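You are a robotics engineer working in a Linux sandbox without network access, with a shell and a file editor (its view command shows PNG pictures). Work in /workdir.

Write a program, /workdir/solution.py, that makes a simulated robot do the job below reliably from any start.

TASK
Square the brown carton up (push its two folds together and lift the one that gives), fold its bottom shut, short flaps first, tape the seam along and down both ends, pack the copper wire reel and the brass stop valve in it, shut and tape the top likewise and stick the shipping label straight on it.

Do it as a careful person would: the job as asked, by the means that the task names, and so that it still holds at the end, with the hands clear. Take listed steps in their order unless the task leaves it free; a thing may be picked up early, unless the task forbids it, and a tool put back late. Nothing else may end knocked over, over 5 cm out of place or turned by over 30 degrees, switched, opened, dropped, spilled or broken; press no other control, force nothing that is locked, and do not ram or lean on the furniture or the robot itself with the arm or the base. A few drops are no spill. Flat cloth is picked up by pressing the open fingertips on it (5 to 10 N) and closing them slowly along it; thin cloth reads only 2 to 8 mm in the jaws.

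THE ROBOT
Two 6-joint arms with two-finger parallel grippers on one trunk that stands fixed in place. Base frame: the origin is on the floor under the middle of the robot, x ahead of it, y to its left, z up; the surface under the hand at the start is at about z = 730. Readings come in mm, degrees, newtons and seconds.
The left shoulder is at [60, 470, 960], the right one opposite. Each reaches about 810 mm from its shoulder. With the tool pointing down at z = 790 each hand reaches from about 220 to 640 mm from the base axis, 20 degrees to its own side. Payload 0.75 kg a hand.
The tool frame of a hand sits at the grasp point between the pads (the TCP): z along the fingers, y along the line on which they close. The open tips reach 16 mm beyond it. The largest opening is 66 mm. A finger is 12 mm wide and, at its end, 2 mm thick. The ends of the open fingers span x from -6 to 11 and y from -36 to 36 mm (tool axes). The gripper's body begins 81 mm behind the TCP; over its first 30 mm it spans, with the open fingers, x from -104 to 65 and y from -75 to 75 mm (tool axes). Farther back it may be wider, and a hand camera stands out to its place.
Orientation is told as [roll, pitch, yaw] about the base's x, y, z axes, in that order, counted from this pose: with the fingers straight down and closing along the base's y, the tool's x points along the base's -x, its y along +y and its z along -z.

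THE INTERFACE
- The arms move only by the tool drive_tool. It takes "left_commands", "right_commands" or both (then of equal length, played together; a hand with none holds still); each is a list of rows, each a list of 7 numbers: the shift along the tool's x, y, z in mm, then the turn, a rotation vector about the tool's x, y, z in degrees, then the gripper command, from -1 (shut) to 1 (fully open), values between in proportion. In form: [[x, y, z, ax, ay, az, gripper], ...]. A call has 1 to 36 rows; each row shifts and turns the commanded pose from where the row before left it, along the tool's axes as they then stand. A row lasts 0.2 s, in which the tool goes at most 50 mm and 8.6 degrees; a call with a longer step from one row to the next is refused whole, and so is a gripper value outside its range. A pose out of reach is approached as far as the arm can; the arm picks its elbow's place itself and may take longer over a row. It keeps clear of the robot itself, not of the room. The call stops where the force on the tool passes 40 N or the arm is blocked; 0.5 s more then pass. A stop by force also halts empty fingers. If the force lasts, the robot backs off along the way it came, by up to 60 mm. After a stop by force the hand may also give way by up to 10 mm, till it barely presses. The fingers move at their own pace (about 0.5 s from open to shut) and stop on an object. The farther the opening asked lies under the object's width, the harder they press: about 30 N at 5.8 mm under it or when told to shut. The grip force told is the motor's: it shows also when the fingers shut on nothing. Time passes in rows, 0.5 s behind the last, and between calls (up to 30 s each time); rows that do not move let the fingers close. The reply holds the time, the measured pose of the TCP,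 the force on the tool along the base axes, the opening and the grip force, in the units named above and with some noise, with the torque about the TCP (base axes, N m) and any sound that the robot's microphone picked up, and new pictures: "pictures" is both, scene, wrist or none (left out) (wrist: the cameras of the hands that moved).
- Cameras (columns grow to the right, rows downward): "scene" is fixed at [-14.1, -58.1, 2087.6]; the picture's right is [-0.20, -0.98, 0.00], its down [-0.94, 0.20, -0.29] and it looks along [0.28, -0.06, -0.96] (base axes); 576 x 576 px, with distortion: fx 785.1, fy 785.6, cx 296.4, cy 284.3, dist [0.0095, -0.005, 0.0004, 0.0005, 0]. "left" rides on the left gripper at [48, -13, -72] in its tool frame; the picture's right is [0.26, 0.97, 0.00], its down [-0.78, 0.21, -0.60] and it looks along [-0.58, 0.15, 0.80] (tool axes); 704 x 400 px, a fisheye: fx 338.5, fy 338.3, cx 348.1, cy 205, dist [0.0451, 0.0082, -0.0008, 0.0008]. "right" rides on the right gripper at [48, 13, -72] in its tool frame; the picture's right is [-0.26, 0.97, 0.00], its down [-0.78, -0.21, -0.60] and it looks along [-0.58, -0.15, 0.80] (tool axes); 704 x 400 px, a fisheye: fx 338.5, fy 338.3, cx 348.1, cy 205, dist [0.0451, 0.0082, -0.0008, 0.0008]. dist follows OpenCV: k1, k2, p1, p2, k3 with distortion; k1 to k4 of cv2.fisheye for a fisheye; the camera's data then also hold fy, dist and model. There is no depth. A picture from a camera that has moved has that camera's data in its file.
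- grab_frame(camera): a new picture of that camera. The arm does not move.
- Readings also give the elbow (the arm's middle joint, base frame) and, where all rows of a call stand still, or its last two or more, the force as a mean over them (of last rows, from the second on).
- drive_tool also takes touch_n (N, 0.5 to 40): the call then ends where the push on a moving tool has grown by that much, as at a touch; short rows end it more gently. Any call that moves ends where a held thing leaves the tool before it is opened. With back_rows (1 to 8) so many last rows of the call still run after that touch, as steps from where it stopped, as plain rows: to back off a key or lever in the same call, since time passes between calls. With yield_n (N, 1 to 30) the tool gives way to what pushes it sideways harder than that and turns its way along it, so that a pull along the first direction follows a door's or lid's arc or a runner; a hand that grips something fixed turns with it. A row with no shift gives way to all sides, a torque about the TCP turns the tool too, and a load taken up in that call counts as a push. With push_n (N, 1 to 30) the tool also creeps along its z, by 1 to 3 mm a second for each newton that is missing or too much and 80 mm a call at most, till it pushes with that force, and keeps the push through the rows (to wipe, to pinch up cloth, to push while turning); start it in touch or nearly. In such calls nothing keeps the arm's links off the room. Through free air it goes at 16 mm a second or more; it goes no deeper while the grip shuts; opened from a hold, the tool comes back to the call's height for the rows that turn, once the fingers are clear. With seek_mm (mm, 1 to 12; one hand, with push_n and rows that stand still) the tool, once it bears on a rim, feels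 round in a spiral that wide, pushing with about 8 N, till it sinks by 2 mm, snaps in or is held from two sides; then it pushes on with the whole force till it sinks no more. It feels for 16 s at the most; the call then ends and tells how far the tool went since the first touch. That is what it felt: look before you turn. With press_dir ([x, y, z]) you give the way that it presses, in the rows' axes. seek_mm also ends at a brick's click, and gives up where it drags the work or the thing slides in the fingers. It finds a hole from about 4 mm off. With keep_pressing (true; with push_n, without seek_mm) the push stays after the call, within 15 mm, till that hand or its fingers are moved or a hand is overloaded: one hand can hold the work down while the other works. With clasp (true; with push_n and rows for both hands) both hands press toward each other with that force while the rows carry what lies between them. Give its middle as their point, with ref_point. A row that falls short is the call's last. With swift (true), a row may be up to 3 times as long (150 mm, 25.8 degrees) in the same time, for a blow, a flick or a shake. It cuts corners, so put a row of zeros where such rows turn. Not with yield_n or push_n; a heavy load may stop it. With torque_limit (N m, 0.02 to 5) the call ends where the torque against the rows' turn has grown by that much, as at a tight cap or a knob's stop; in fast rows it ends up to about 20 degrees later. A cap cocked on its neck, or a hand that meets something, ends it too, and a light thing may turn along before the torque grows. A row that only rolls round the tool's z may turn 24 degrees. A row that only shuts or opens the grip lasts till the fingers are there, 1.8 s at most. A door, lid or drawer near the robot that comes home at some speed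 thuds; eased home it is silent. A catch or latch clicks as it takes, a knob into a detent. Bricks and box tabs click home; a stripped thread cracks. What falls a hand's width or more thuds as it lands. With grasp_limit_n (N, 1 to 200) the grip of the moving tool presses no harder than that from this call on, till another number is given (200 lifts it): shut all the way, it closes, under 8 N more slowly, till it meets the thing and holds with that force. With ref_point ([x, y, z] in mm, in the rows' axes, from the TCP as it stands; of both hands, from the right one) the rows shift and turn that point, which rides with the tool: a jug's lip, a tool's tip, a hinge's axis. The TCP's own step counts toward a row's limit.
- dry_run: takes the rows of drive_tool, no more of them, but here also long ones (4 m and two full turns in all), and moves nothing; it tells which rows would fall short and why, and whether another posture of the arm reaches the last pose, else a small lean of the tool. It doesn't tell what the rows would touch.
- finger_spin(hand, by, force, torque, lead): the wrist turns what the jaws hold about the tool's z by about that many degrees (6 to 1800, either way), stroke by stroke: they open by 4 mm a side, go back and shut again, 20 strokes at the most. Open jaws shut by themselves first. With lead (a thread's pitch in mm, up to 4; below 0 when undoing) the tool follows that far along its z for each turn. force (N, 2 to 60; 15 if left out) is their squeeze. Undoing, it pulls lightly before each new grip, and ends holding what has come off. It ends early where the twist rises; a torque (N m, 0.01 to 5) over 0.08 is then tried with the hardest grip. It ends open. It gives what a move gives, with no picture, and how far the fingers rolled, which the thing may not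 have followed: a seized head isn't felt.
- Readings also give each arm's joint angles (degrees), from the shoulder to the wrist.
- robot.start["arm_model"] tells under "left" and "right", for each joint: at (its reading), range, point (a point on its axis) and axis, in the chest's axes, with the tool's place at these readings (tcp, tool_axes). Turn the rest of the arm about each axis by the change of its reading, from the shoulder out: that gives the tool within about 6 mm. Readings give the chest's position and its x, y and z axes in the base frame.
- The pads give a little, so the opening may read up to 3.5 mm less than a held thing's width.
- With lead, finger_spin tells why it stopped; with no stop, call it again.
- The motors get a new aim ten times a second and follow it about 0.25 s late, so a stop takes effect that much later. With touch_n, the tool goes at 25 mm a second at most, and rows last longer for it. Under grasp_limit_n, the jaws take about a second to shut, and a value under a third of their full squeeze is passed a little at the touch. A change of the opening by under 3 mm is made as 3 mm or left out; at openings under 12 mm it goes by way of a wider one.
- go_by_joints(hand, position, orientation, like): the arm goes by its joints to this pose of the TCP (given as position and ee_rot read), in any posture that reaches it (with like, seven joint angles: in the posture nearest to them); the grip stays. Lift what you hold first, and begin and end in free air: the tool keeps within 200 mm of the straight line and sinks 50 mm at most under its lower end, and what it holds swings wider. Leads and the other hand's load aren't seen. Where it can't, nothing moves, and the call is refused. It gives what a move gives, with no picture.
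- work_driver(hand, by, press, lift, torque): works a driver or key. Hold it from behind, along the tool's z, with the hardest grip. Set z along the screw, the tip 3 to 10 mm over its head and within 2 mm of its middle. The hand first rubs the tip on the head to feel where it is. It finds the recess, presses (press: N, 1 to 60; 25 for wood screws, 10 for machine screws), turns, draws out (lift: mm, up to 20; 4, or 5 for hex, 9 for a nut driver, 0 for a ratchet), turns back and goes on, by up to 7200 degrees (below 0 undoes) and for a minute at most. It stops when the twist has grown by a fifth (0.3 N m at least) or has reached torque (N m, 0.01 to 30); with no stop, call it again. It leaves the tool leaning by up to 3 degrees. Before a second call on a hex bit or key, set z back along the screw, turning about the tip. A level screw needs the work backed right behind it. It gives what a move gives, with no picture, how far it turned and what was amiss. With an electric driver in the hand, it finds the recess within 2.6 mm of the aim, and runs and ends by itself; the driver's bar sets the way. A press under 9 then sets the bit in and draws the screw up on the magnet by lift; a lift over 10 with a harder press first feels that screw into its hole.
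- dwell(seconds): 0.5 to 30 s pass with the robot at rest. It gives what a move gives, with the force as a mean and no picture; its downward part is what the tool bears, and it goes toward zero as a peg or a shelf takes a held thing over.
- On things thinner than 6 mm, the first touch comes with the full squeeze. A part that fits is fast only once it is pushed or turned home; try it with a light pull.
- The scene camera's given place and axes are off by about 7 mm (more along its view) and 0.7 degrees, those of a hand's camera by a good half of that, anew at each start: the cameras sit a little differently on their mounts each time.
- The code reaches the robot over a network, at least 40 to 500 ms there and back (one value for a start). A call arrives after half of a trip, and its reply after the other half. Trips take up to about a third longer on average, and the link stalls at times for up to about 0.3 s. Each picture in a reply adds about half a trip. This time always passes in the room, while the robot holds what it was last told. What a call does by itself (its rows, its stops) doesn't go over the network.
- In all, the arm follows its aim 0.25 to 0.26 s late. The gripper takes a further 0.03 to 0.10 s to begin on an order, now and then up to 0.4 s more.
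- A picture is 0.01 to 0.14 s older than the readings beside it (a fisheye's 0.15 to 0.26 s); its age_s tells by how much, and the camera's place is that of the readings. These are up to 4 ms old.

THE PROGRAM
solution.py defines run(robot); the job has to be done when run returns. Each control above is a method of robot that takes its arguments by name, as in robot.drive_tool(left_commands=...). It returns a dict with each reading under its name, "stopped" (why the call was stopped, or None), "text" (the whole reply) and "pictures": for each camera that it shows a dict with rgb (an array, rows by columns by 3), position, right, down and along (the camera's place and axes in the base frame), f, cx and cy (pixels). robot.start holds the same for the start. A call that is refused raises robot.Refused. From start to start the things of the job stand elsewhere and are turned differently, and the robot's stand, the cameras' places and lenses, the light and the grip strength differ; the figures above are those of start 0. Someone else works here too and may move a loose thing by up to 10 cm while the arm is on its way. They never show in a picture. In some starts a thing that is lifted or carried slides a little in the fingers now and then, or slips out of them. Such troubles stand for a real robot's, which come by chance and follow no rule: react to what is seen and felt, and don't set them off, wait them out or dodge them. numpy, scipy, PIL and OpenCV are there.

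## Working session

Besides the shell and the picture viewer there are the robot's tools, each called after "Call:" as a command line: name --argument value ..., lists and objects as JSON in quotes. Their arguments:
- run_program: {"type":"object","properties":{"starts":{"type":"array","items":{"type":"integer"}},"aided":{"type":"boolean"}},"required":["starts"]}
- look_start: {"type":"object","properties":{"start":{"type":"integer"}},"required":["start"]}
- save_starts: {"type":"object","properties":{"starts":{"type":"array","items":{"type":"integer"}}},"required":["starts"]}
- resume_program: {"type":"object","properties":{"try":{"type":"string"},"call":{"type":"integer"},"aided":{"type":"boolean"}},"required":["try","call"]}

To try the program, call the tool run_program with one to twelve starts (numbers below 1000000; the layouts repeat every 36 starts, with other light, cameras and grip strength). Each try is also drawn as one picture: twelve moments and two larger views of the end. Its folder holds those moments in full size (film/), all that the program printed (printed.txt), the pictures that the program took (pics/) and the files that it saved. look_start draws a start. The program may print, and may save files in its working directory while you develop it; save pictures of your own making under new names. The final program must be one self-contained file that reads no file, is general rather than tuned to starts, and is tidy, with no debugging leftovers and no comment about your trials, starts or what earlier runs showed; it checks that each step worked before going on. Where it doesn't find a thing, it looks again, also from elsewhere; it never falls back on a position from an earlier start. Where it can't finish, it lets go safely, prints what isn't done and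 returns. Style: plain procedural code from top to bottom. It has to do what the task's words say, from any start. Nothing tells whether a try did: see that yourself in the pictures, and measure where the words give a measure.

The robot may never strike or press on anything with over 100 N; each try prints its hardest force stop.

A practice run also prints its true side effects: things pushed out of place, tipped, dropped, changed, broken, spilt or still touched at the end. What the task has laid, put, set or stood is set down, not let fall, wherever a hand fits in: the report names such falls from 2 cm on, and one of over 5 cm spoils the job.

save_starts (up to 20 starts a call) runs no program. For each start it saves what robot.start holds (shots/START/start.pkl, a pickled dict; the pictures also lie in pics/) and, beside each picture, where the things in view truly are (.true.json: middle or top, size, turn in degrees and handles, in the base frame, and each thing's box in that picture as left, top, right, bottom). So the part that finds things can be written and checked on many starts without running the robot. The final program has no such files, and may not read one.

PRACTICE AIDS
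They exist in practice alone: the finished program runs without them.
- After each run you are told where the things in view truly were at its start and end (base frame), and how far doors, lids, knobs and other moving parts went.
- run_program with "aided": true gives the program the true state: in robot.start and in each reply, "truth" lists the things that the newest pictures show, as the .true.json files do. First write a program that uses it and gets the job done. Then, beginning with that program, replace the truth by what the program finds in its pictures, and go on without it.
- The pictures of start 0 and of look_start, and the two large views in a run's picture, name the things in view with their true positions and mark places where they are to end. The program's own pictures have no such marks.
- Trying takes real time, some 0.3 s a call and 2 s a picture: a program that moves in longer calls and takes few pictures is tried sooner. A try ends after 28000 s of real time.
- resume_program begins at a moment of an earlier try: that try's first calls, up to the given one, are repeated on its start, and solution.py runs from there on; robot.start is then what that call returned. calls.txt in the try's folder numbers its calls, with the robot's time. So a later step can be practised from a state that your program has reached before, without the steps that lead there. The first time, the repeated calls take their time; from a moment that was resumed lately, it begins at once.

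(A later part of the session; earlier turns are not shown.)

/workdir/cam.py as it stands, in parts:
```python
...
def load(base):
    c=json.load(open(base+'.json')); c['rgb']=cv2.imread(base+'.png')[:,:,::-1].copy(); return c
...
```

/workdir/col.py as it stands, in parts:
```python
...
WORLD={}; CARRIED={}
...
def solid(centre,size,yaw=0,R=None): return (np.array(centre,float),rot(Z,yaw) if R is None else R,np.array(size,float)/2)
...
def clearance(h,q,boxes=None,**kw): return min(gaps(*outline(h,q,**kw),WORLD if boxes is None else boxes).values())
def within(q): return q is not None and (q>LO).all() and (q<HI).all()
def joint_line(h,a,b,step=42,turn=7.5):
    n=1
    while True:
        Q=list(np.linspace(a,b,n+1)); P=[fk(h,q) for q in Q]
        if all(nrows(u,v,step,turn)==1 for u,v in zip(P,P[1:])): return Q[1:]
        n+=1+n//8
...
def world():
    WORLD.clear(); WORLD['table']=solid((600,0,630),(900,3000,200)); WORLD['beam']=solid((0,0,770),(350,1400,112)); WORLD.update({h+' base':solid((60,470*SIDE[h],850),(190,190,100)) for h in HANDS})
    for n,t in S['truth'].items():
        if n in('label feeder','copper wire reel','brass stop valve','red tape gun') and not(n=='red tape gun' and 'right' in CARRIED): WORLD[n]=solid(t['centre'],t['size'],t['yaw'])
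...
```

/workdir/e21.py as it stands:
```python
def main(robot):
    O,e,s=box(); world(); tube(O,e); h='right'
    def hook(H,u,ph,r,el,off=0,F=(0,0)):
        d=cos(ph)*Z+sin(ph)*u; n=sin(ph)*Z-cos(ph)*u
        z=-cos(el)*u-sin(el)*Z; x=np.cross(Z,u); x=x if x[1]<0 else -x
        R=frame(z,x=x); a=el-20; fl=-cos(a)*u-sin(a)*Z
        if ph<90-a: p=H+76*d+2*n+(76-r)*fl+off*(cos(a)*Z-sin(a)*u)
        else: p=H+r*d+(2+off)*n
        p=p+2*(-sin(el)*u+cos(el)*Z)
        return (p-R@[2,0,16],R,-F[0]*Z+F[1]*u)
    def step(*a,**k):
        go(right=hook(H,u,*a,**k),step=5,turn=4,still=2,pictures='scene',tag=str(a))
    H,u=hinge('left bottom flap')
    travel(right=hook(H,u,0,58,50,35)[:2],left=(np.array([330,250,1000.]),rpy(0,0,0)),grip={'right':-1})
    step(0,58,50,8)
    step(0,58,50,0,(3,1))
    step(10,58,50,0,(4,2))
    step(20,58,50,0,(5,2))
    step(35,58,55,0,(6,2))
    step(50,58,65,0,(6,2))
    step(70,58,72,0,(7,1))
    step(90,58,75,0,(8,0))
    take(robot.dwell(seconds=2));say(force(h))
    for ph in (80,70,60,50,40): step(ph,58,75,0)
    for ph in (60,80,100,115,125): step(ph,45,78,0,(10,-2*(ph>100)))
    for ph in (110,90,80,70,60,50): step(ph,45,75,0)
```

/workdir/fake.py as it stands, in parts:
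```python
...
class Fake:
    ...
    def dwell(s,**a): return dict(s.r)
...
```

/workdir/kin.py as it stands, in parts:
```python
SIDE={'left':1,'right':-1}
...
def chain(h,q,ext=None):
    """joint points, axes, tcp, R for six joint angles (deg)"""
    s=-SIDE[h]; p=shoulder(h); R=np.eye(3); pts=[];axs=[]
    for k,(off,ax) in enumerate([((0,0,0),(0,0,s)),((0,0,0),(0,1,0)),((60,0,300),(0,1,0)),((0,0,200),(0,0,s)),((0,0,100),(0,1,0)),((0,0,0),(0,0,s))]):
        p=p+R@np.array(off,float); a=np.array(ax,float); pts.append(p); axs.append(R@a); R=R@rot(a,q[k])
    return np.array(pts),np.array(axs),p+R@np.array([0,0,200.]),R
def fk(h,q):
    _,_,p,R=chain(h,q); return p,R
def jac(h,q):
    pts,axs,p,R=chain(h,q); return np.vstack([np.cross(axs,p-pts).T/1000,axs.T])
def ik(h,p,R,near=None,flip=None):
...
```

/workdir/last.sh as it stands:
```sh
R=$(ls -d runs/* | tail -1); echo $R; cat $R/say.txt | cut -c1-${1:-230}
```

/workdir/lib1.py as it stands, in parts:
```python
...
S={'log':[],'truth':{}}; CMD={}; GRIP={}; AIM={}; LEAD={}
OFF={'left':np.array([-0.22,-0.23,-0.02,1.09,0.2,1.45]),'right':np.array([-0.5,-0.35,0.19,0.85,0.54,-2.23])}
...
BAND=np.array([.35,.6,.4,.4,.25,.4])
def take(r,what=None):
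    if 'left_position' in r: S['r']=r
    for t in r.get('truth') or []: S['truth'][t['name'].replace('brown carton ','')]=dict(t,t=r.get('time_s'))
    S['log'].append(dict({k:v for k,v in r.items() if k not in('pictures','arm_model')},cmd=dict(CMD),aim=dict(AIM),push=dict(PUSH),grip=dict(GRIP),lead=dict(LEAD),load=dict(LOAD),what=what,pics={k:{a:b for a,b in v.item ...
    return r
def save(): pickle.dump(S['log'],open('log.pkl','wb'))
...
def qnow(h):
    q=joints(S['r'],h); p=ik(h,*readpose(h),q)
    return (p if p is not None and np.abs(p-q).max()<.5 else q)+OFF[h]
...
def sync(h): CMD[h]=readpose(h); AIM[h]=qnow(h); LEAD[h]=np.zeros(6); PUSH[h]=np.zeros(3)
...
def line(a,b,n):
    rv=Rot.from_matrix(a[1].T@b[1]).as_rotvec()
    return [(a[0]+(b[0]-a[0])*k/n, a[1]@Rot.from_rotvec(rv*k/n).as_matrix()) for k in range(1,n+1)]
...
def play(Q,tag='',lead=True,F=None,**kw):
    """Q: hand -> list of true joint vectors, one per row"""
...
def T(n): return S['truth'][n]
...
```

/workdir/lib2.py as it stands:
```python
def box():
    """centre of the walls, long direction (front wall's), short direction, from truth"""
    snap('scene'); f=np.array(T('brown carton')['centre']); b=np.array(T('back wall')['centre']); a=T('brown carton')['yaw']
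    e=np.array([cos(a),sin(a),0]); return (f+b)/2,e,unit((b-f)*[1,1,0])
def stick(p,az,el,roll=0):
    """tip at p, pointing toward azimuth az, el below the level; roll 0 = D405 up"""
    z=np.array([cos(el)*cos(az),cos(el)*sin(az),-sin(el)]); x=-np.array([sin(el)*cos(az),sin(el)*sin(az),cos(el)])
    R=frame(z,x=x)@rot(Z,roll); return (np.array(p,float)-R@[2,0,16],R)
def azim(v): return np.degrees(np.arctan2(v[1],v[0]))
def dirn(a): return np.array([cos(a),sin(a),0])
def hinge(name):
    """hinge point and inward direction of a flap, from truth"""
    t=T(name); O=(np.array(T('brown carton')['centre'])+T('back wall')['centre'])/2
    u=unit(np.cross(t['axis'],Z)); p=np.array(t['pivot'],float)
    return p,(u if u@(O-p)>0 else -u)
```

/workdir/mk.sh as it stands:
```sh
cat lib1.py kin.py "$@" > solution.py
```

```bash
cd /workdir && sed -i 's/hook(H,u,0,58,50,35)/hook(H,u,0,58,50,65)/' e21.py && cat >> fake.py <<'E'
E
sed -i 's/    travel(right=hook(H,u,0,58,50,65)\[:2\],left=(np.array(\[330,250,1000.\]),rpy(0,0,0)),grip={.right.:-1})/    go(left=shift("left",[0,30,60]),right=shift("right",[0,-40,40]))\n    travel(left=(np.array([330,250,1000.]),rpy(0,0,0)))\n    travel(right=hook(H,u,0,58,50,65)[:2],grip={"right":-1})/' e21.py && sh mk.sh lib2.py col.py e21.py && python3 fake.py 029_start1 -1; head -8 /tmp/fake/say.txt
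```

```text
FAKE
29
lines; last:
#30 101.7 (60, 45, 75, 0) |r [481. -77. 943.] e[ 2. -1. -4.] F[2. 2. 2.] w0  lw=100 rton[401.   9. 856.]y176t90 rw=100
#31 103.0 (50, 45, 75, 0) |r [486. -77. 949.] e[ 2. -1. -4.] F[2. 2. 2.] w0  lw=100 rton[401.   9. 856.]y176t90 rw=100
resumed from /workdir/runs/029_start1/log.pkl
#4 53.6  |l [497. 101. 925.] e[0. 3. 3.] F[-9.  3.  4.] w40 |r [ 299. -238.  896.] e[-1. -1.  2.] F[2. 2. 2.] w40  lw=100 rton[401.   9. 856.]y176t90 rw=100
#5 57.3  |l [ 330.  250. 1000.] e[-2.  0.  2.] F[-9.  3.  4.] w40  lw=100 rton[401.   9. 856.]y176t90 rw=100
#6 64.4  |r [ 562.  -68. 1040.] e[ 3. -1. -4.] F[2. 2. 2.] w0  lw=100 rton[401.   9. 856.]y176t90 rw=100
#7 67.7 (0, 58, 50, 8) |r [534. -72. 990.] e[-2.  2.  5.] F[2. 2. 2.] w0  lw=100 rton[401.   9. 856.]y176t90 rw=100
#8 69.0 (0, 58, 50, 0, (3, 1)) |r [530. -72. 984.] e[-6.  4. -3.] F[2. 2. 2.] w0  lw=100 rton[401.   9. 856.]y176t90 rw=100
#9 70.5 (10, 58, 50, 0, (4, 2)) |r [516. -73. 983.] e[-9.  6. -6.] F[2. 2. 2.] w0  lw=100 rton[401.   9. 856.]y176t90 rw=100
#10 72.0 (20, 58, 50, 0, (5, 2)) |r [504. -75. 980.] e[-10.   5.  -8.] F[2. 2. 2.] w0  lw=100 rton[401.   9. 856.]y176t90 rw=100
```

Call:
resume_program --try "runs/029_start1" --call 22 --aided true

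```text
start 1: the program ran to its end; ended at 115 s after 31 calls; force stops 0; side effects: none; picture: runs/035_start1/film.png
truly, at the start (base frame, mm): brown carton middle [470.0, 20.0, 732.0], turned -90.0 degrees; copper wire reel middle [317.0, 237.0, 749.0], turned 128.0 degrees; brown carton inside top [425.0, 20.0, 808.0], turned -90.0 degrees; brass stop valve middle [433.0, 316.0, 750.0], turned -51.0 degrees; shipping label middle [565.0, 255.0, 805.0], turned -90.0 degrees; brown carton front bottom flap middle [381.0, 20.0, 732.0], turned to 0.0 degrees (shut 90.0, open 0.0); brown carton left bottom flap middle [385.0, 55.0, 738.0], turned to 0.0 degrees (shut 90.0, open 0.0); brown carton back bottom flap middle [381.0, -130.0, 741.0], turned to 0.0 degrees (shut 90.0, open 0.0); brown carton left wall middle [470.0, 55.0, 738.0], turned to 2.0 degrees (shut 90.0, open 0.0); brown carton back wall middle [470.0, -130.0, 741.0], turned to 178.0 degrees (shut 90.0, open 0.0); terminal block middle [407.0, 433.0, 748.0], turned -90.0 degrees; terminal cover middle [531.0, 436.0, 751.0], turned -90.0 degrees; brown carton left top flap middle [555.0, 55.0, 738.0], turned to 0.0 degrees (shut 90.0, open 0.0); brown carton front top flap middle [559.0, 20.0, 732.0], turned to 0.0 degrees (shut 90.0, open 0.0); shaft cap middle [469.0, 475.0, 746.0], turned -90.0 degrees; label feeder middle [591.0, 255.0, 767.0], turned -90.0 degrees
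truly, at the end (base frame, mm): brown carton middle [404.0, -10.0, 856.0], turned -174.0 degrees; copper wire reel middle [317.0, 237.0, 749.0], turned 128.0 degrees; brown carton inside top [412.0, -86.0, 901.0], turned -174.0 degrees; brass stop valve middle [433.0, 316.0, 750.0], turned -51.0 degrees; shipping label middle [565.0, 255.0, 805.0], turned -90.0 degrees; brown carton left bottom flap middle [486.0, -79.0, 908.0], turned to 82.8 degrees (shut 90.0, open 0.0); brown carton left wall middle [523.0, -75.0, 856.0], turned to 90.2 degrees (shut 90.0, open 0.0); brown carton front bottom flap middle [404.0, -10.0, 945.0], turned to -0.1 degrees (shut 90.0, open 0.0); brown carton back bottom flap middle [420.0, -164.0, 945.0], turned to -1.4 degrees (shut 90.0, open 0.0); brown carton back wall middle [420.0, -163.0, 856.0], turned to 89.8 degrees (shut 90.0, open 0.0); brown carton left top flap middle [523.0, -75.0, 772.0], turned to 0.0 degrees (shut 90.0, open 0.0); brown carton right bottom flap middle [301.0, -98.0, 941.0], turned to -0.0 degrees (shut 90.0, open 0.0); brown carton front top flap middle [404.0, -11.0, 768.0], turned to 1.3 degrees (shut 90.0, open 0.0); brown carton back top flap middle [420.0, -162.0, 768.0], turned to 0.8 degrees (shut 90.0, open 0.0); brown carton right wall middle [301.0, -98.0, 856.0], turned to 90.2 degrees (shut 90.0, open 0.0); brown carton right top flap middle [301.0, -98.0, 772.0], turned to -0.0 degrees (shut 90.0, open 0.0)
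truly, parts that move: brown carton front bottom flap turns from 90 (shut) to 0 (open) degrees: 0 at the start, -0.1 to 0.3 on the way, -0.1 at the end; brown carton left bottom flap turns from 90 (shut) to 0 (open) degrees: 0 at the start, 0 to 143.3 on the way, 82.8 at the end; brown carton back bottom flap turns from 90 (shut) to 0 (open) degrees: 0 at the start, -4.3 to 0 on the way, -1.4 at the end; brown carton left wall turns from 90 (shut) to 0 (open) degrees: 2 at the start, 2 to 99.9 on the way, 90.2 at the end; brown carton back wall turns from 90 (shut) to 0 (open) degrees: 178 at the start, 80.1 to 178 on the way, 89.8 at the end; brown carton left top flap turns from 90 (shut) to 0 (open) degrees: 0 at the start, 0 to 0 on the way, 0 at the end; brown carton front top flap turns from 90 (shut) to 0 (open) degrees: 0 at the start, -1.3 to 4.3 on the way, 1.3 at the end; brown carton right wall turns from 90 (shut) to 0 (open) degrees: 99.9 at the start, 90.2 to 99.9 on the way, 90.2 at the end
```

```bash
cd /workdir && sh last.sh
```

```text
runs/035_start1
resumed from /workdir/runs/029_start1/log.pkl
#4 56.2  |l [496. 101. 921.] e[ -1.   3. -19.] F[ 9. -4. -4.] w40 |r [ 303. -234.  895.] e[-1. -0. -4.] F[ 1.  1. -7.] w40  lw=100 rton[401.   9. 856.]y176t90 rw=100
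#5 60.1  |l [ 330.  250. 1000.] e[-1. -1. -7.] F[ 5. -4.  0.] w40  lw=100 rton[401.   9. 856.]y176t90 rw=100
#6 68.2  |r [ 562.  -68. 1040.] e[  2.  -1. -15.] F[-9. -9. -4.] w0  lw=100 rton[401.   9. 856.]y176t90 rw=100
#7 71.7 (0, 58, 50, 8) |r [534. -72. 990.] e[ -1.   1. -11.] F[8. 7. 2.] w0  lb=4 lw=100 rton[401.   9. 856.]y176t90 rw=100
#8 73.3 (0, 58, 50, 0, (3, 1)) |r [530. -72. 984.] e[-2.  1. -4.] F[ 1. -0.  7.] w0  lb=8 lw=100 rton[401.   9. 856.]y176t90 rw=100
#9 75.0 (10, 58, 50, 0, (4, 2)) |r [516. -73. 983.] e[-1.  1. -6.] F[6. 6. 9.] w0  lb=18 lw=100 rton[401.   9. 856.]y176t90 rw=100
#10 76.8 (20, 58, 50, 0, (5, 2)) |r [504. -75. 980.] e[ -4.   1. -10.] F[5. 5. 7.] w0  bb=-3 lb=31 lw=100 rton[401.   9. 856.]y176t90 rw=100
#11 78.7 (35, 58, 55, 0, (6, 2)) |r [486. -77. 970.] e[ -8.   3. -17.] F[6. 6. 5.] w0  bb=-4 lb=48 lw=97 rton[400.   8. 856.]y177t90 rw=97
#12 80.6 (50, 58, 65, 0, (6, 2)) |r [473. -78. 957.] e[ -3.  -2. -16.] F[-4. -6.  4.] w0  bb=-2 bt=2 lb=48 lw=94 rton[383.   2. 856.]y176t90 rw=94
#13 82.6 (70, 58, 72, 0, (7, 1)) |r [464. -79. 941.] e[ 3. -3. -6.] F[-0. -3. 12.] w0  bb=-3 bt=2 ft=-1 lb=61 lw=94 rton[382.   1. 856.]y176t90 rw=94
#14 84.5 (90, 58, 75, 0, (8, 0)) |r [461. -80. 921.] e[ -0.  -4. -14.] F[ 0. -0.  7.] w0  bb=-2 bt=3 ft=-1 lb=120 lw=93 rton[378.  -4. 856.]y178t90 rw=93
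[0. 0. 7.]
#16 88.9 (80, 58, 75, 0) |r [462. -80. 931.] e[ -3.  -3. -17.] F[-2. -2.  0.] w0  bb=-2 bt=2 lb=104 lw=92 rton[381.  -3. 858.]y179t90 rw=92
#17 90.7 (70, 58, 75, 0) |r [465. -79. 941.] e[ -4.  -2. -17.] F[-4. -4. -1.] w0  bb=-1 bt=1 lb=88 lw=91 rton[384.  -4. 856.]y180t90 rw=91
#18 92.4 (60, 58, 75, 0) |r [470. -79. 950.] e[ -0.  -3. -12.] F[-7. -7. -2.] w0  bb=-1 bt=1 lb=69 lw=91 rton[384.  -4. 856.]y180t90 rw=91
#19 94.2 (50, 58, 75, 0) |r [476. -78. 958.] e[ -0.  -3. -13.] F[-7. -7. -2.] w0  bb=-1 bt=1 lb=69 lw=91 rton[384.  -4. 856.]y180t90 rw=91
#20 95.9 (40, 58, 75, 0) |r [483. -77. 965.] e[  0.  -3. -13.] F[-9. -7. -2.] w0  bb=-1 bt=1 lb=69 lw=91 rton[384.  -4. 856.]y180t90 rw=91
#21 98.0 (60, 45, 78, 0, (10, 0)) |r [482. -77. 943.] e[ -3.  -2. -20.] F[-2. -0.  5.] w0  bb=-1 bt=1 lb=87 lw=91 rton[384.  -4. 856.]y180t90 rw=91
#22 100.0 (80, 45, 78, 0, (10, 0)) |r [476. -78. 929.] e[ -2.  -4. -15.] F[6. 4. 9.] w0  bb=-1 bt=2 lb=115 lw=92 rton[381.  -5. 856.]y180t90 rw=92
#23 102.0 (100, 45, 78, 0, (10, 0)) |r [475. -78. 913.] e[ -8.  -1. -19.] F[-1. -1.  5.] w0  bb=-1 bt=1 lb=138 lw=92 rton[383.  -4. 858.]y-180t90 rw=92
#24 103.7 (115, 45, 78, 0, (10, -2)) |r [478. -78. 902.] e[ -8.  -0. -18.] F[-8. -4. 12.] w0  bb=-1 bt=1 ft=2 lb=143 lw=93 rton[385.  -5. 857.]y-178t90 rw=93
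#25 105.2 (125, 45, 78, 0, (10, -2)) |r [482. -77. 895.] e[ -4.   2. -11.] F[-5. -2. 12.] w0  bb=-1 ft=4 lb=143 lw=94 rton[388.  -7. 858.]y-175t90 rw=94
#26 107.2 (110, 45, 75, 0) |r [476. -78. 905.] e[ -4.  -0. -14.] F[7. 9. 1.] w0  bb=-1 ft=1 lb=129 lw=91 rton[395. -12. 856.]y-174t90 rw=91
#27 109.1 (90, 45, 75, 0) |r [474. -78. 921.] e[ -5.   0. -15.] F[ 1.  2. -3.] w0  bb=-1 ft=1 lb=110 lw=90 rton[401. -11. 856.]y-174t90 rw=90
#28 110.7 (80, 45, 75, 0) |r [475. -78. 929.] e[ -4.   1. -15.] F[-1.  1. -3.] w0  bb=-1 ft=1 lb=100 lw=90 rton[403. -10. 856.]y-174t90 rw=90
#29 112.2 (70, 45, 75, 0) |r [477. -78. 936.] e[ -1.  -2. -10.] F[-4. -4. -1.] w0  bb=-1 ft=1 lb=86 lw=90 rton[404. -10. 856.]y-174t90 rw=90
#30 113.7 (60, 45, 75, 0) |r [481. -77. 943.] e[  0.  -3. -12.] F[-7. -7. -1.] w0  bb=-1 ft=1 lb=83 lw=90 rton[404. -10. 856.]y-174t90 rw=90
#31 115.3 (50, 45, 75, 0) |r [486. -77. 949.] e[  0.  -3. -13.] F[-8. -7. -1.] w0  bb=-1 ft=1 lb=83 lw=90 rton[404. -10. 856.]y-174t90 rw=90
```

```bash
cd /workdir
cat > sag.py <<'E'
exec(open('lib1.py').read()); exec(open('kin.py').read())
import glob
np.set_printoptions(precision=2,suppress=True,linewidth=160)
D=[];seen=set()
for f in sorted(glob.glob('runs/*/log.pkl')):
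    L=pickle.load(open(f,'rb'))
    for i,r in enumerate(L):
        if not r.get('lead') or 'left_position' not in r or r.get('stopped') or not r.get('what') or 'out of reach' in r['text']: continue
        for h in HANDS:
            S['r']=r;q=qnow(h)-OFF[h];c=ik(h,*r['cmd'][h],q)
            if c is None or np.abs(r.get('push',{}).get(h,0)).max()>0 or r.get('load',{}).get(h): continue
            key=(h,*np.round(c,2))
            if key in seen or np.abs(r['lead'][h]).max()==0: continue
            seen.add(key);D.append((h,q,c,r['lead'][h],f[5:8],i,np.array(r[h+'_force'])))
print(len(D))
def feats(h,q):
    pts,axs,p,R=chain(h,q);out=[]
    for j in range(6):
        out.append([np.cross(m-pts[j],-Z)@axs[j]/1000 for m in (pts[2],pts[4],pts[4]+R[:,2]*100)])
    return np.array(out)
F=np.array([feats(d[0],d[1]) for d in D]);E=np.array([d[1]-d[2] for d in D]);Ld=np.array([d[3]/BAND for d in D])
from scipy.optimize import least_squares
for j in range(6):
    cols={1:[0,1,2],2:[1,2],3:[2],4:[2]}.get(j,[])
    A=np.column_stack([F[:,j,cols],Ld[:,j],np.ones(len(D))])
    s=least_squares(lambda x:A@x-E[:,j],np.zeros(A.shape[1]),loss='cauchy',f_scale=.15);r=A@s.x-E[:,j]
    print(j,s.x,'median abs',np.median(np.abs(r)),'75%',np.percentile(np.abs(r),75),'raw',np.median(np.abs(E[:,j]+Ld[:,j]*BAND[j])))
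pickle.dump((D,F,E,Ld),open('/tmp/sag.pkl','wb'))
E
python3 sag.py
```

```text
54
0 [-0.03  0.08] median abs 0.14498671202858315 75% 0.6540736693586002 raw 0.35596898588688786
1 [  6.28  15.91 -18.45  -0.68   1.27] median abs 0.33864737486993945 75% 0.9885774901235889 raw 0.9023841606560781
2 [-11.24  15.84  -0.38  -1.09] median abs 0.33788517628114834 75% 0.9548565791656736 raw 0.9030088053657792
3 [-1.84 -0.03 -0.02] median abs 0.4519805409403728 75% 0.8103884437892164 raw 0.42370504275557563
4 [-0.4  -0.1  -0.06] median abs 0.2476889381942512 75% 0.590271294773461 raw 0.2573751785951295
5 [-0.    0.06] median abs 0.4217788515617862 75% 1.4036036158504053 raw 0.5309733934888818
```

```bash
cd /workdir && cat > e22.py <<'E'
def main(robot):
    world(); WORLD['stuff']=solid((600,0,760),(800,3000,200)); WORLD['back']=solid((800,0,900),(300,3000,800)); rng=np.random.default_rng(1)
    for h in HANDS: OFF[h]*=0; sync(h)
    for k in range(70):
        G={}
        for h in HANDS:
            WORLD['mid']=solid((400,-SIDE[h]*500,1000),(2000,1000,2000))
            for t in range(3000):
                if k%3==2: q=AIM[h]+rng.normal(size=6)*[1.5,1.5,1.5,3,3,3]
                else:
                    p=np.array([rng.uniform(200,600),SIDE[h]*rng.uniform(30,450),rng.uniform(880,1100)]); p,R=stick(p,-SIDE[h]*rng.uniform(-30,130),rng.uniform(10,90),rng.uniform(-100,100)); q=ik(h,p,R,flip=False)
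                if within(q) and q[4]>15 and q[2]>8 and np.abs(q[3:]).max()<120 and all(clearance(h,u)>15 or i<2 and k==0 for i,u in enumerate(np.linspace(AIM[h],q,8))): break
            else: q=AIM[h]+1e-3
            G[h]=q
        n=max(len(joint_line(h,AIM[h],G[h])) for h in HANDS)+1
        play({h:list(np.linspace(AIM[h],G[h],n+1)[1:]) for h in HANDS},lead=False,tag='move')
        if k%10==0: take(robot.dwell(seconds=1))
E
sh mk.sh lib2.py col.py e22.py && time python3 fake.py 1
```

```text
FAKE
70
lines; last:
#77 200.6 move |l [512. 181. 984.] e[0. 0. 0.] F[ 0. -1. -1.] w66 |r [ 502. -231. 1065.] e[0. 0. 0.] F[ 0. -0.  0.] w66  lw=2 rton[470.  20. 732.]y-90t0
#78 205.1 move |l [ 478.  125. 1101.] e[ 0.  0. -0.] F[ 0. -1. -1.] w66 |r [ 251. -378.  937.] e[-0.  0. -0.] F[ 0. -0.  0.] w66  lw=2 rton[470.  20. 732.]y-90t0
real	0m4.813s
user	0m4.911s
sys	0m0.068s
```

Call:
run_program --starts '[1,2]' --aided true

```text
start 1: the program ran to its end; ended at 233 s after 78 calls; force stops 0; side effects: none; picture: runs/036_start1/film.png
truly, at the start (base frame, mm): brown carton middle [470.0, 20.0, 732.0], turned -90.0 degrees; copper wire reel middle [317.0, 237.0, 749.0], turned 128.0 degrees; brown carton inside top [425.0, 20.0, 808.0], turned -90.0 degrees; brass stop valve middle [433.0, 316.0, 750.0], turned -51.0 degrees; shipping label middle [565.0, 255.0, 805.0], turned -90.0 degrees; brown carton front bottom flap middle [381.0, 20.0, 732.0], turned to 0.0 degrees (shut 90.0, open 0.0); brown carton left bottom flap middle [385.0, 55.0, 738.0], turned to 0.0 degrees (shut 90.0, open 0.0); brown carton back bottom flap middle [381.0, -130.0, 741.0], turned to 0.0 degrees (shut 90.0, open 0.0); brown carton left wall middle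 [470.0, 55.0, 738.0], turned to 2.0 degrees (shut 90.0, open 0.0); brown carton back wall middle [470.0, -130.0, 741.0], turned to 178.0 degrees (shut 90.0, open 0.0); terminal block middle [407.0, 433.0, 748.0], turned -90.0 degrees; terminal cover middle [531.0, 436.0, 751.0], turned -90.0 degrees; brown carton left top flap middle [555.0, 55.0, 738.0], turned to 0.0 degrees (shut 90.0, open 0.0); brown carton front top flap middle [559.0, 20.0, 732.0], turned to 0.0 degrees (shut 90.0, open 0.0); shaft cap middle [469.0, 475.0, 746.0], turned -90.0 degrees; label feeder middle [591.0, 255.0, 767.0], turned -90.0 degrees
truly, at the end (base frame, mm): brown carton middle [470.0, 20.0, 732.0], turned -90.0 degrees; copper wire reel middle [317.0, 237.0, 749.0], turned 128.0 degrees; brown carton inside top [425.0, 20.0, 808.0], turned -90.0 degrees; brass stop valve middle [433.0, 316.0, 750.0], turned -51.0 degrees; shipping label middle [565.0, 255.0, 805.0], turned -90.0 degrees; backing plate middle [395.0, -581.0, 749.0], turned -90.0 degrees; red tape gun middle [494.0, -358.0, 759.0], turned 5.0 degrees; brown carton right bottom flap middle [385.0, -165.0, 734.0], turned to -0.0 degrees (shut 90.0, open 0.0); brown carton back bottom flap middle [381.0, -130.0, 741.0], turned to 0.0 degrees (shut 90.0, open 0.0); brown carton left wall middle [470.0, 55.0, 738.0], turned to 2.0 degrees (shut 90.0, open 0.0); brown carton right wall middle [470.0, -165.0, 734.0], turned to 2.0 degrees (shut 90.0, open 0.0); label feeder middle [591.0, 255.0, 767.0], turned -90.0 degrees; brown carton left top flap middle [555.0, 55.0, 738.0], turned to 0.0 degrees (shut 90.0, open 0.0); brown carton left bottom flap middle [385.0, 55.0, 738.0], turned to 0.0 degrees (shut 90.0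, open 0.0); brown carton front top flap middle [559.0, 20.0, 732.0], turned to 0.0 degrees (shut 90.0, open 0.0); brown carton back wall middle [470.0, -130.0, 741.0], turned to 178.0 degrees (shut 90.0, open 0.0)
truly, parts that move: brown carton front bottom flap turns from 90 (shut) to 0 (open) degrees: 0 at the start, 0 to 0 on the way, 0 at the end; brown carton left bottom flap turns from 90 (shut) to 0 (open) degrees: 0 at the start, 0 to 0 on the way, 0 at the end; brown carton back bottom flap turns from 90 (shut) to 0 (open) degrees: 0 at the start, 0 to 0 on the way, 0 at the end; brown carton left wall turns from 90 (shut) to 0 (open) degrees: 2 at the start, 2 to 2 on the way, 2 at the end; brown carton back wall turns from 90 (shut) to 0 (open) degrees: 178 at the start, 178 to 178 on the way, 178 at the end; brown carton left top flap turns from 90 (shut) to 0 (open) degrees: 0 at the start, 0 to 0 on the way, 0 at the end; brown carton front top flap turns from 90 (shut) to 0 (open) degrees: 0 at the start, 0 to 0 on the way, 0 at the end; brown carton back top flap turns from 90 (shut) to 0 (open) degrees: 0 at the start, 0 to 0 on the way, 0 at the end

start 2: the program ran to its end; ended at 244 s after 78 calls; force stops 0; side effects: none; picture: runs/036_start2/film.png
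truly, at the start (base frame, mm): brown carton middle [473.0, -80.0, 732.0], turned -76.0 degrees; copper wire reel middle [370.0, 153.0, 749.0], turned -125.0 degrees; brown carton inside top [430.0, -91.0, 808.0], turned -76.0 degrees; brass stop valve middle [316.0, 252.0, 750.0], turned 173.0 degrees; shipping label middle [505.0, 211.0, 805.0], turned -87.0 degrees; brown carton front bottom flap middle [387.0, -101.0, 732.0], turned to 0.0 degrees (shut 90.0, open 0.0); brown carton left bottom flap middle [383.0, -66.0, 738.0], turned to 0.0 degrees (shut 90.0, open 0.0); brown carton back bottom flap middle [423.0, -247.0, 741.0], turned to 0.0 degrees (shut 90.0, open 0.0); brown carton left wall middle [465.0, -46.0, 738.0], turned to 2.0 degrees (shut 90.0, open 0.0); brown carton back wall middle [509.0, -226.0, 741.0], turned to 178.0 degrees (shut 90.0, open 0.0); label feeder middle [531.0, 213.0, 767.0], turned -87.0 degrees; terminal cover middle [481.0, 336.0, 751.0], turned -90.0 degrees; terminal block middle [357.0, 333.0, 748.0], turned -90.0 degrees; brown carton left top flap middle [548.0, -26.0, 738.0], turned to 0.0 degrees (shut 90.0, open 0.0); brown carton front top flap middle [560.0, -59.0, 732.0], turned to 0.0 degrees (shut 90.0, open 0.0); shaft cap middle [419.0, 375.0, 746.0], turned -90.0 degrees
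truly, at the end (base frame, mm): brown carton middle [473.0, -80.0, 732.0], turned -76.0 degrees; copper wire reel middle [370.0, 153.0, 749.0], turned -125.0 degrees; brown carton inside top [430.0, -91.0, 808.0], turned -76.0 degrees; brass stop valve middle [316.0, 252.0, 750.0], turned 173.0 degrees; shipping label middle [505.0, 211.0, 805.0], turned -87.0 degrees; red tape gun middle [422.0, -469.0, 759.0], turned 11.0 degrees; brown carton right bottom flap middle [435.0, -280.0, 734.0], turned to -0.0 degrees (shut 90.0, open 0.0); brown carton back bottom flap middle [423.0, -247.0, 741.0], turned to 0.0 degrees (shut 90.0, open 0.0); label feeder middle [531.0, 213.0, 767.0], turned -87.0 degrees; brown carton back wall middle [509.0, -226.0, 741.0], turned to 178.0 degrees (shut 90.0, open 0.0); backing plate middle [345.0, -681.0, 749.0], turned -90.0 degrees; brown carton front bottom flap middle [387.0, -101.0, 732.0], turned to 0.0 degrees (shut 90.0, open 0.0); brown carton left top flap middle [548.0, -26.0, 738.0], turned to 0.0 degrees (shut 90.0, open 0.0); brown carton left wall middle [465.0, -46.0, 738.0], turned to 2.0 degrees (shut 90.0, open 0.0); terminal cover middle [481.0, 336.0, 751.0], turned -90.0 degrees; brown carton left bottom flap middle [383.0, -66.0, 738.0], turned to 0.0 degrees (shut 90.0, open 0.0)
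truly, parts that move: brown carton front bottom flap turns from 90 (shut) to 0 (open) degrees: 0 at the start, 0 to 0 on the way, 0 at the end; brown carton left bottom flap turns from 90 (shut) to 0 (open) degrees: 0 at the start, 0 to 0 on the way, 0 at the end; brown carton back bottom flap turns from 90 (shut) to 0 (open) degrees: 0 at the start, 0 to 0 on the way, 0 at the end; brown carton left wall turns from 90 (shut) to 0 (open) degrees: 2 at the start, 2 to 2 on the way, 2 at the end; brown carton back wall turns from 90 (shut) to 0 (open) degrees: 178 at the start, 178 to 178 on the way, 178 at the end; brown carton left top flap turns from 90 (shut) to 0 (open) degrees: 0 at the start, 0 to 0 on the way, 0 at the end; brown carton front top flap turns from 90 (shut) to 0 (open) degrees: 0 at the start, 0 to 0 on the way, 0 at the end; brown carton back top flap turns from 90 (shut) to 0 (open) degrees: 0 at the start, 0 to 0 on the way, 0 at the end
```

```bash
cd /workdir && cat > sag.py <<'E'
exec(open('lib1.py').read()); exec(open('kin.py').read())
from scipy.optimize import least_squares
from PIL import Image,ImageDraw
np.set_printoptions(precision=2,suppress=True,linewidth=160)
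for h in HANDS: OFF[h]*=0
def feats(h,q):
    pts,axs,p,R=chain(h,q)
    return np.array([[np.cross(m-pts[j],-Z)@axs[j]/1000 for m in (pts[2],pts[4],pts[4]+R[:,2]*100)] for j in range(6)])
im=Image.new('RGB',(1500,1000),'white');dr=ImageDraw.Draw(im);row=0
for run in('036_start1','036_start2'):
  L=pickle.load(open(f'runs/{run}/log.pkl','rb'))
  for h in HANDS:
    D=[];prev=None;dw=[]
    for i,r in enumerate(L[1:]):
        S['r']=r;q=qnow(h);c=ik(h,*r['cmd'][h],q)
        if not r['what']: dw.append(q-prev[0]);continue
        if prev is not None: D.append((q,c,c-prev[1],q-prev[0],jac(h,q).T@np.r_[r[h+'_force'],r[h+'_ft_torque']]))
        prev=(q,c)
    print(run,h,'dwell drift',np.abs(dw).mean(0))
    F=np.array([feats(h,d[0]) for d in D]);E=np.array([d[0]-d[1] for d in D]);M=np.array([d[3] for d in D]);Tq=np.array([d[4] for d in D])
    for j in range(6):
        cols={1:[0,1,2],2:[1,2],3:[2],4:[2]}.get(j,[]);ok=np.abs(M[:,j])>.3;sg=np.sign(M[:,j]);g=F[:,j,2 if j in(3,4) else 1]
        A=np.column_stack([F[:,j,cols],sg,np.ones(len(D))]+([sg*np.abs(g)] if cols else []))
        s=least_squares(lambda x:(A@x-E[:,j])[ok],np.zeros(A.shape[1]),loss='cauchy',f_scale=.15);r=(A@s.x-E[:,j])[ok]
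        print('  ',j,s.x,'res',np.round(np.percentile(np.abs(r),[50,90]),2),'torque/err',np.polyfit(E[:,j]-F[:,j,cols]@s.x[:len(cols)],Tq[:,j],1))
        x0,y0=j*250+125,row*250+125;dr.line([x0-120,y0,x0+120,y0],'gray');dr.line([x0,y0-120,x0,y0+120],'gray')
        for k in range(len(D)):
            x=x0+(g[k]/(.6 if j<3 else .1)*110 if cols else np.clip(M[k,j]*3,-110,110));y=y0-E[k,j]*50;dr.ellipse([x-2,y-2,x+2,y+2],fill='green' if not ok[k] else 'red' if sg[k]>0 else 'blue')
    row+=1
im.save('v/m.png')
E
python3 sag.py
```

```text
036_start1 left dwell drift [0.01 0.05 0.07 0.17 0.11 0.15]
   0 [-0.09 -0.02] res [0.14 0.38] torque/err [ 0.18 -0.03]
   1 [ 3.24 -1.84  1.8  -0.32 -0.02 -0.86] res [0.1  0.33] torque/err [0.25 0.26]
   2 [ 4.48  0.86  0.5  -1.32 -3.14] res [0.14 0.52] torque/err [2.14 2.97]
   3 [-0.82 -0.24 -0.22 -0.25] res [0.22 0.66] torque/err [ 0.08 -0.01]
   4 [-2.57 -0.06 -0.02 -4.61] res [0.19 0.46] torque/err [-0.06 -0.04]
   5 [-0.16  0.  ] res [0.18 0.6 ] torque/err [0.01 0.  ]
036_start1 right dwell drift [0.02 0.1  0.12 0.11 0.13 0.06]
   0 [-0.02 -0.27] res [0.17 0.57] torque/err [0.19 0.14]
   1 [ 4.   -0.95 -0.07 -0.38  0.19 -0.88] res [0.17 0.52] torque/err [0.14 0.1 ]
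   2 [ 2.79 -0.93 -0.16 -0.06 -0.61] res [0.14 0.41] torque/err [2.65 0.33]
   3 [-5.28 -0.03  0.81 -9.24] res [0.39 1.16] torque/err [ 0.1  -0.11]
   4 [ 1.9  -0.14  0.06  0.98] res [0.19 0.5 ] torque/err [-0.03  0.1 ]
   5 [-0.3  -0.52] res [0.34 1.14] torque/err [0.01 0.01]
036_start2 left dwell drift [0.03 0.06 0.13 0.14 0.09 0.1 ]
   0 [-0.05 -0.08] res [0.13 0.51] torque/err [0.24 0.02]
   1 [ 3.7  -2.22  1.   -0.07  0.26 -1.59] res [0.1 0.3] torque/err [0.24 0.17]
   2 [ 3.26  0.3  -0.62 -0.72  0.89] res [0.16 0.47] torque/err [2.36 1.91]
   3 [-1.82 -0.39 -0.14  4.05] res [0.24 0.64] torque/err [ 0.11 -0.02]
   4 [-1.56 -0.18  0.08 -0.24] res [0.17 0.45] torque/err [-0.77  0.11]
   5 [-0.08 -0.15] res [0.27 0.7 ] torque/err [0.01 0.  ]
036_start2 right dwell drift [0.02 0.08 0.13 0.09 0.06 0.05]
   0 [-0.07 -0.05] res [0.18 0.36] torque/err [0.31 0.21]
   1 [ 1.23  1.57 -0.94 -0.1  -0.33 -1.47] res [0.14 0.43] torque/err [-0.03  0.16]
   2 [ 1.49  4.11  0.68 -1.39 -4.  ] res [0.15 0.56] torque/err [2.49 3.6 ]
   3 [ 3.12 -0.22  0.38  1.15] res [0.39 0.85] torque/err [ 0.15 -0.11]
   4 [-2.49 -0.06  0.14 -1.6 ] res [0.15 0.48] torque/err [-0.6   0.14]
   5 [-0.13 -0.1 ] res [0.32 0.84] torque/err [0.01 0.  ]
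```

View /workdir/v/m.png

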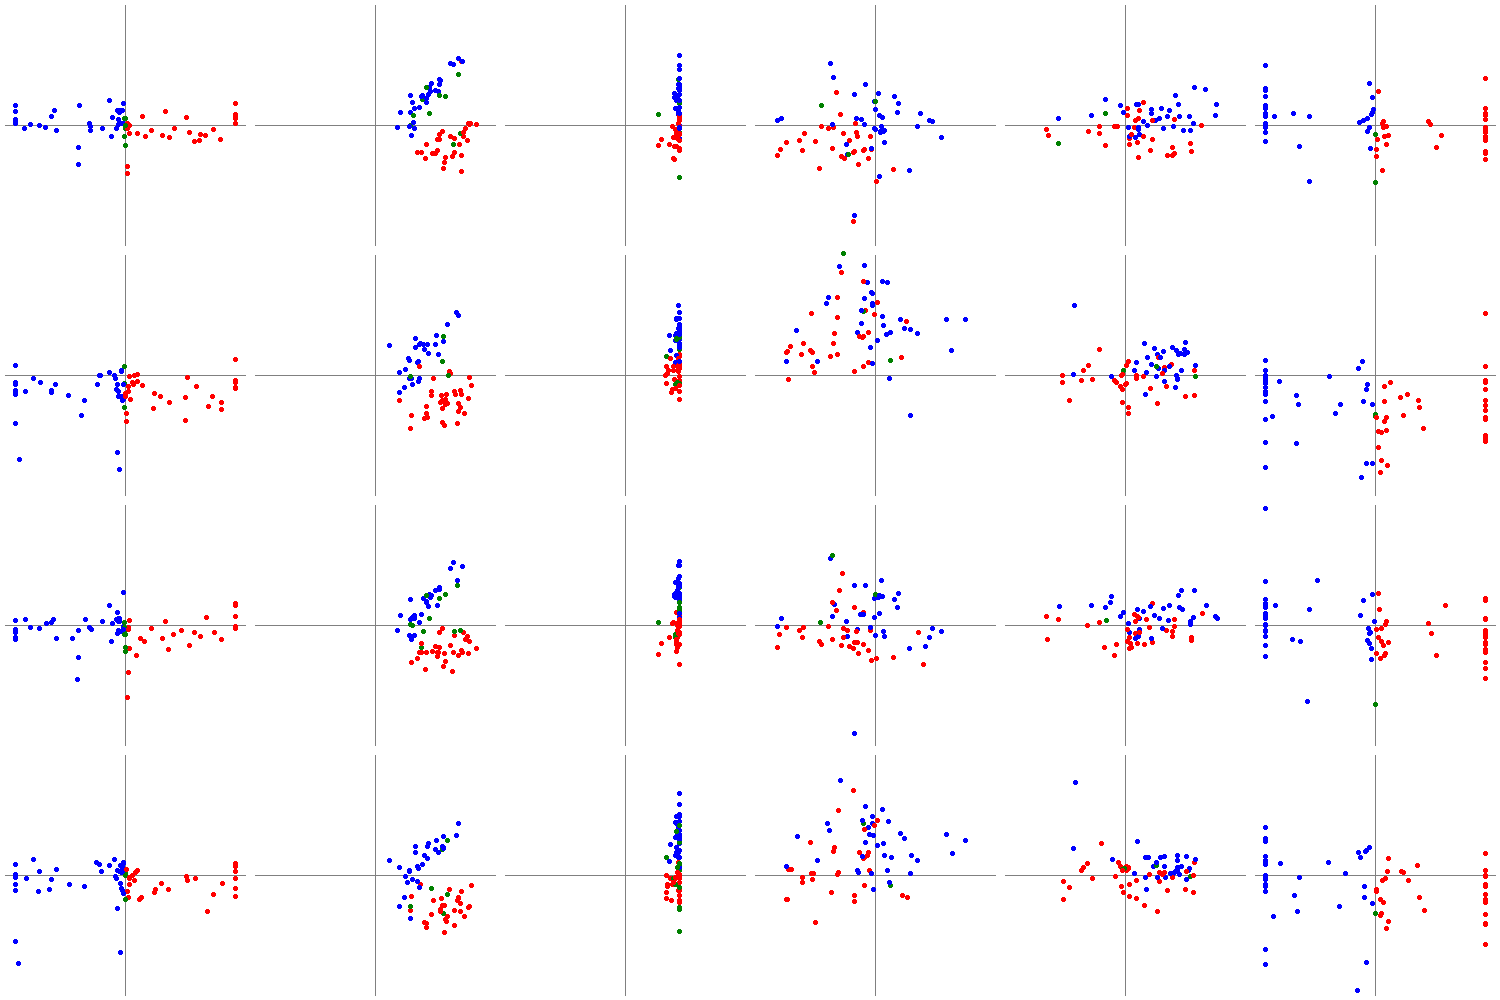

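```bash
cd /workdir && cat > sag2.py <<'E'
exec(open('lib1.py').read()); exec(open('kin.py').read())
from scipy.optimize import least_squares
np.set_printoptions(precision=2,suppress=True,linewidth=170)
for h in HANDS: OFF[h]*=0
def arms(h,q):
    pts,axs,p,R=chain(h,q);g=lambda j,m:np.cross(m-pts[j],-Z)@axs[j]/1000;c=pts[4]+R@[-15,0,80]
    return np.array([[g(j,pts[2])*(j<2),g(j,pts[4])*(j<3),g(j,c)] for j in range(6)])
for run in('036_start1','036_start2'):
  L=pickle.load(open(f'runs/{run}/log.pkl','rb'))
  for h in HANDS:
    D=[];prev=None
    for i,r in enumerate(L[1:]):
        S['r']=r;q=qnow(h)
        if not r['what']: continue
        c=ik(h,*r['cmd'][h],q)
        if prev is not None: D.append((q,r['cmd'][h],c-prev[1],q-prev[0],arms(h,q),prev[0]))
        prev=(q,c)
    p0=np.array(L[0][h+'_position'])
    def res(x,full=False):
        Dr=Rot.from_rotvec(x[3:6],degrees=True).as_matrix();out=[]
        for q,(p,R),dc,dq,A,q0 in D:
            c=ik(h,p0+Dr@(p-p0)+x[:3],Dr@R,q);g=A@[.8,.7,1.]
            c=c+np.r_[0,x[6]*g[1],x[7]*g[2],x[8]*g[3],x[9]*g[4],0];b=x[10:16]+np.r_[0,x[16]*abs(g[1]),0,0,0,0]
            m=np.clip(q0,c-b,c+b);out.append(fk(h,m)[0]-fk(h,q)[0] if full else m-q)
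        return np.array(out) if full else np.ravel(out*np.array([2,2,2,1,1,.5]))
    s=least_squares(res,np.r_[np.zeros(10),np.full(6,.2),0],loss='soft_l1',f_scale=.3);r=res(s.x).reshape(-1,6)/[2,2,2,1,1,.5]
    print(run,h,'d',s.x[:6],'sag',s.x[6:10],'band',s.x[10:]);print('    rms',r.std(0),'pos',res(s.x,True).std(0),'raw z',np.percentile([fk(h,d[0])[0][2]-d[1][0][2] for d in D],[5,50,95]))
E
python3 sag2.py
```

```text
036_start1 left d [ 0.24  0.16  6.86 -0.5  -1.07  0.  ] sag [1.24 0.93 7.45 3.47] band [0.13 0.33 0.42 0.19 0.2  0.22 0.49]
    rms [0.16 0.17 0.25 0.22 0.23 0.26] pos [0.89 0.84 1.02] raw z [-10.79  -0.77   2.78]
036_start1 right d [ 0.12  1.81 10.29  1.17 -0.58  0.03] sag [1.23 0.72 4.81 5.08] band [0.13 0.25 0.39 0.22 0.18 0.22 0.57]
    rms [0.14 0.19 0.21 0.23 0.21 0.26] pos [0.78 0.79 1.1 ] raw z [-8.14 -0.93  4.6 ]
036_start2 left d [-0.14  0.81  6.12 -0.53 -0.88  0.05] sag [1.23 0.56 4.54 5.11] band [0.14 0.23 0.44 0.19 0.15 0.18 0.61]
    rms [0.13 0.16 0.23 0.17 0.2  0.25] pos [0.69 0.81 1.  ] raw z [-9.27 -0.19  3.93]
036_start2 right d [ 0.42  1.06  9.51  0.91 -0.86 -0.02] sag [1.16 0.9  5.73 1.94] band [0.17 0.23 0.51 0.3  0.16 0.2  0.63]
    rms [0.25 0.22 0.26 0.24 0.25 0.33] pos [0.83 0.87 1.17] raw z [-6.34  0.07  3.64]
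```

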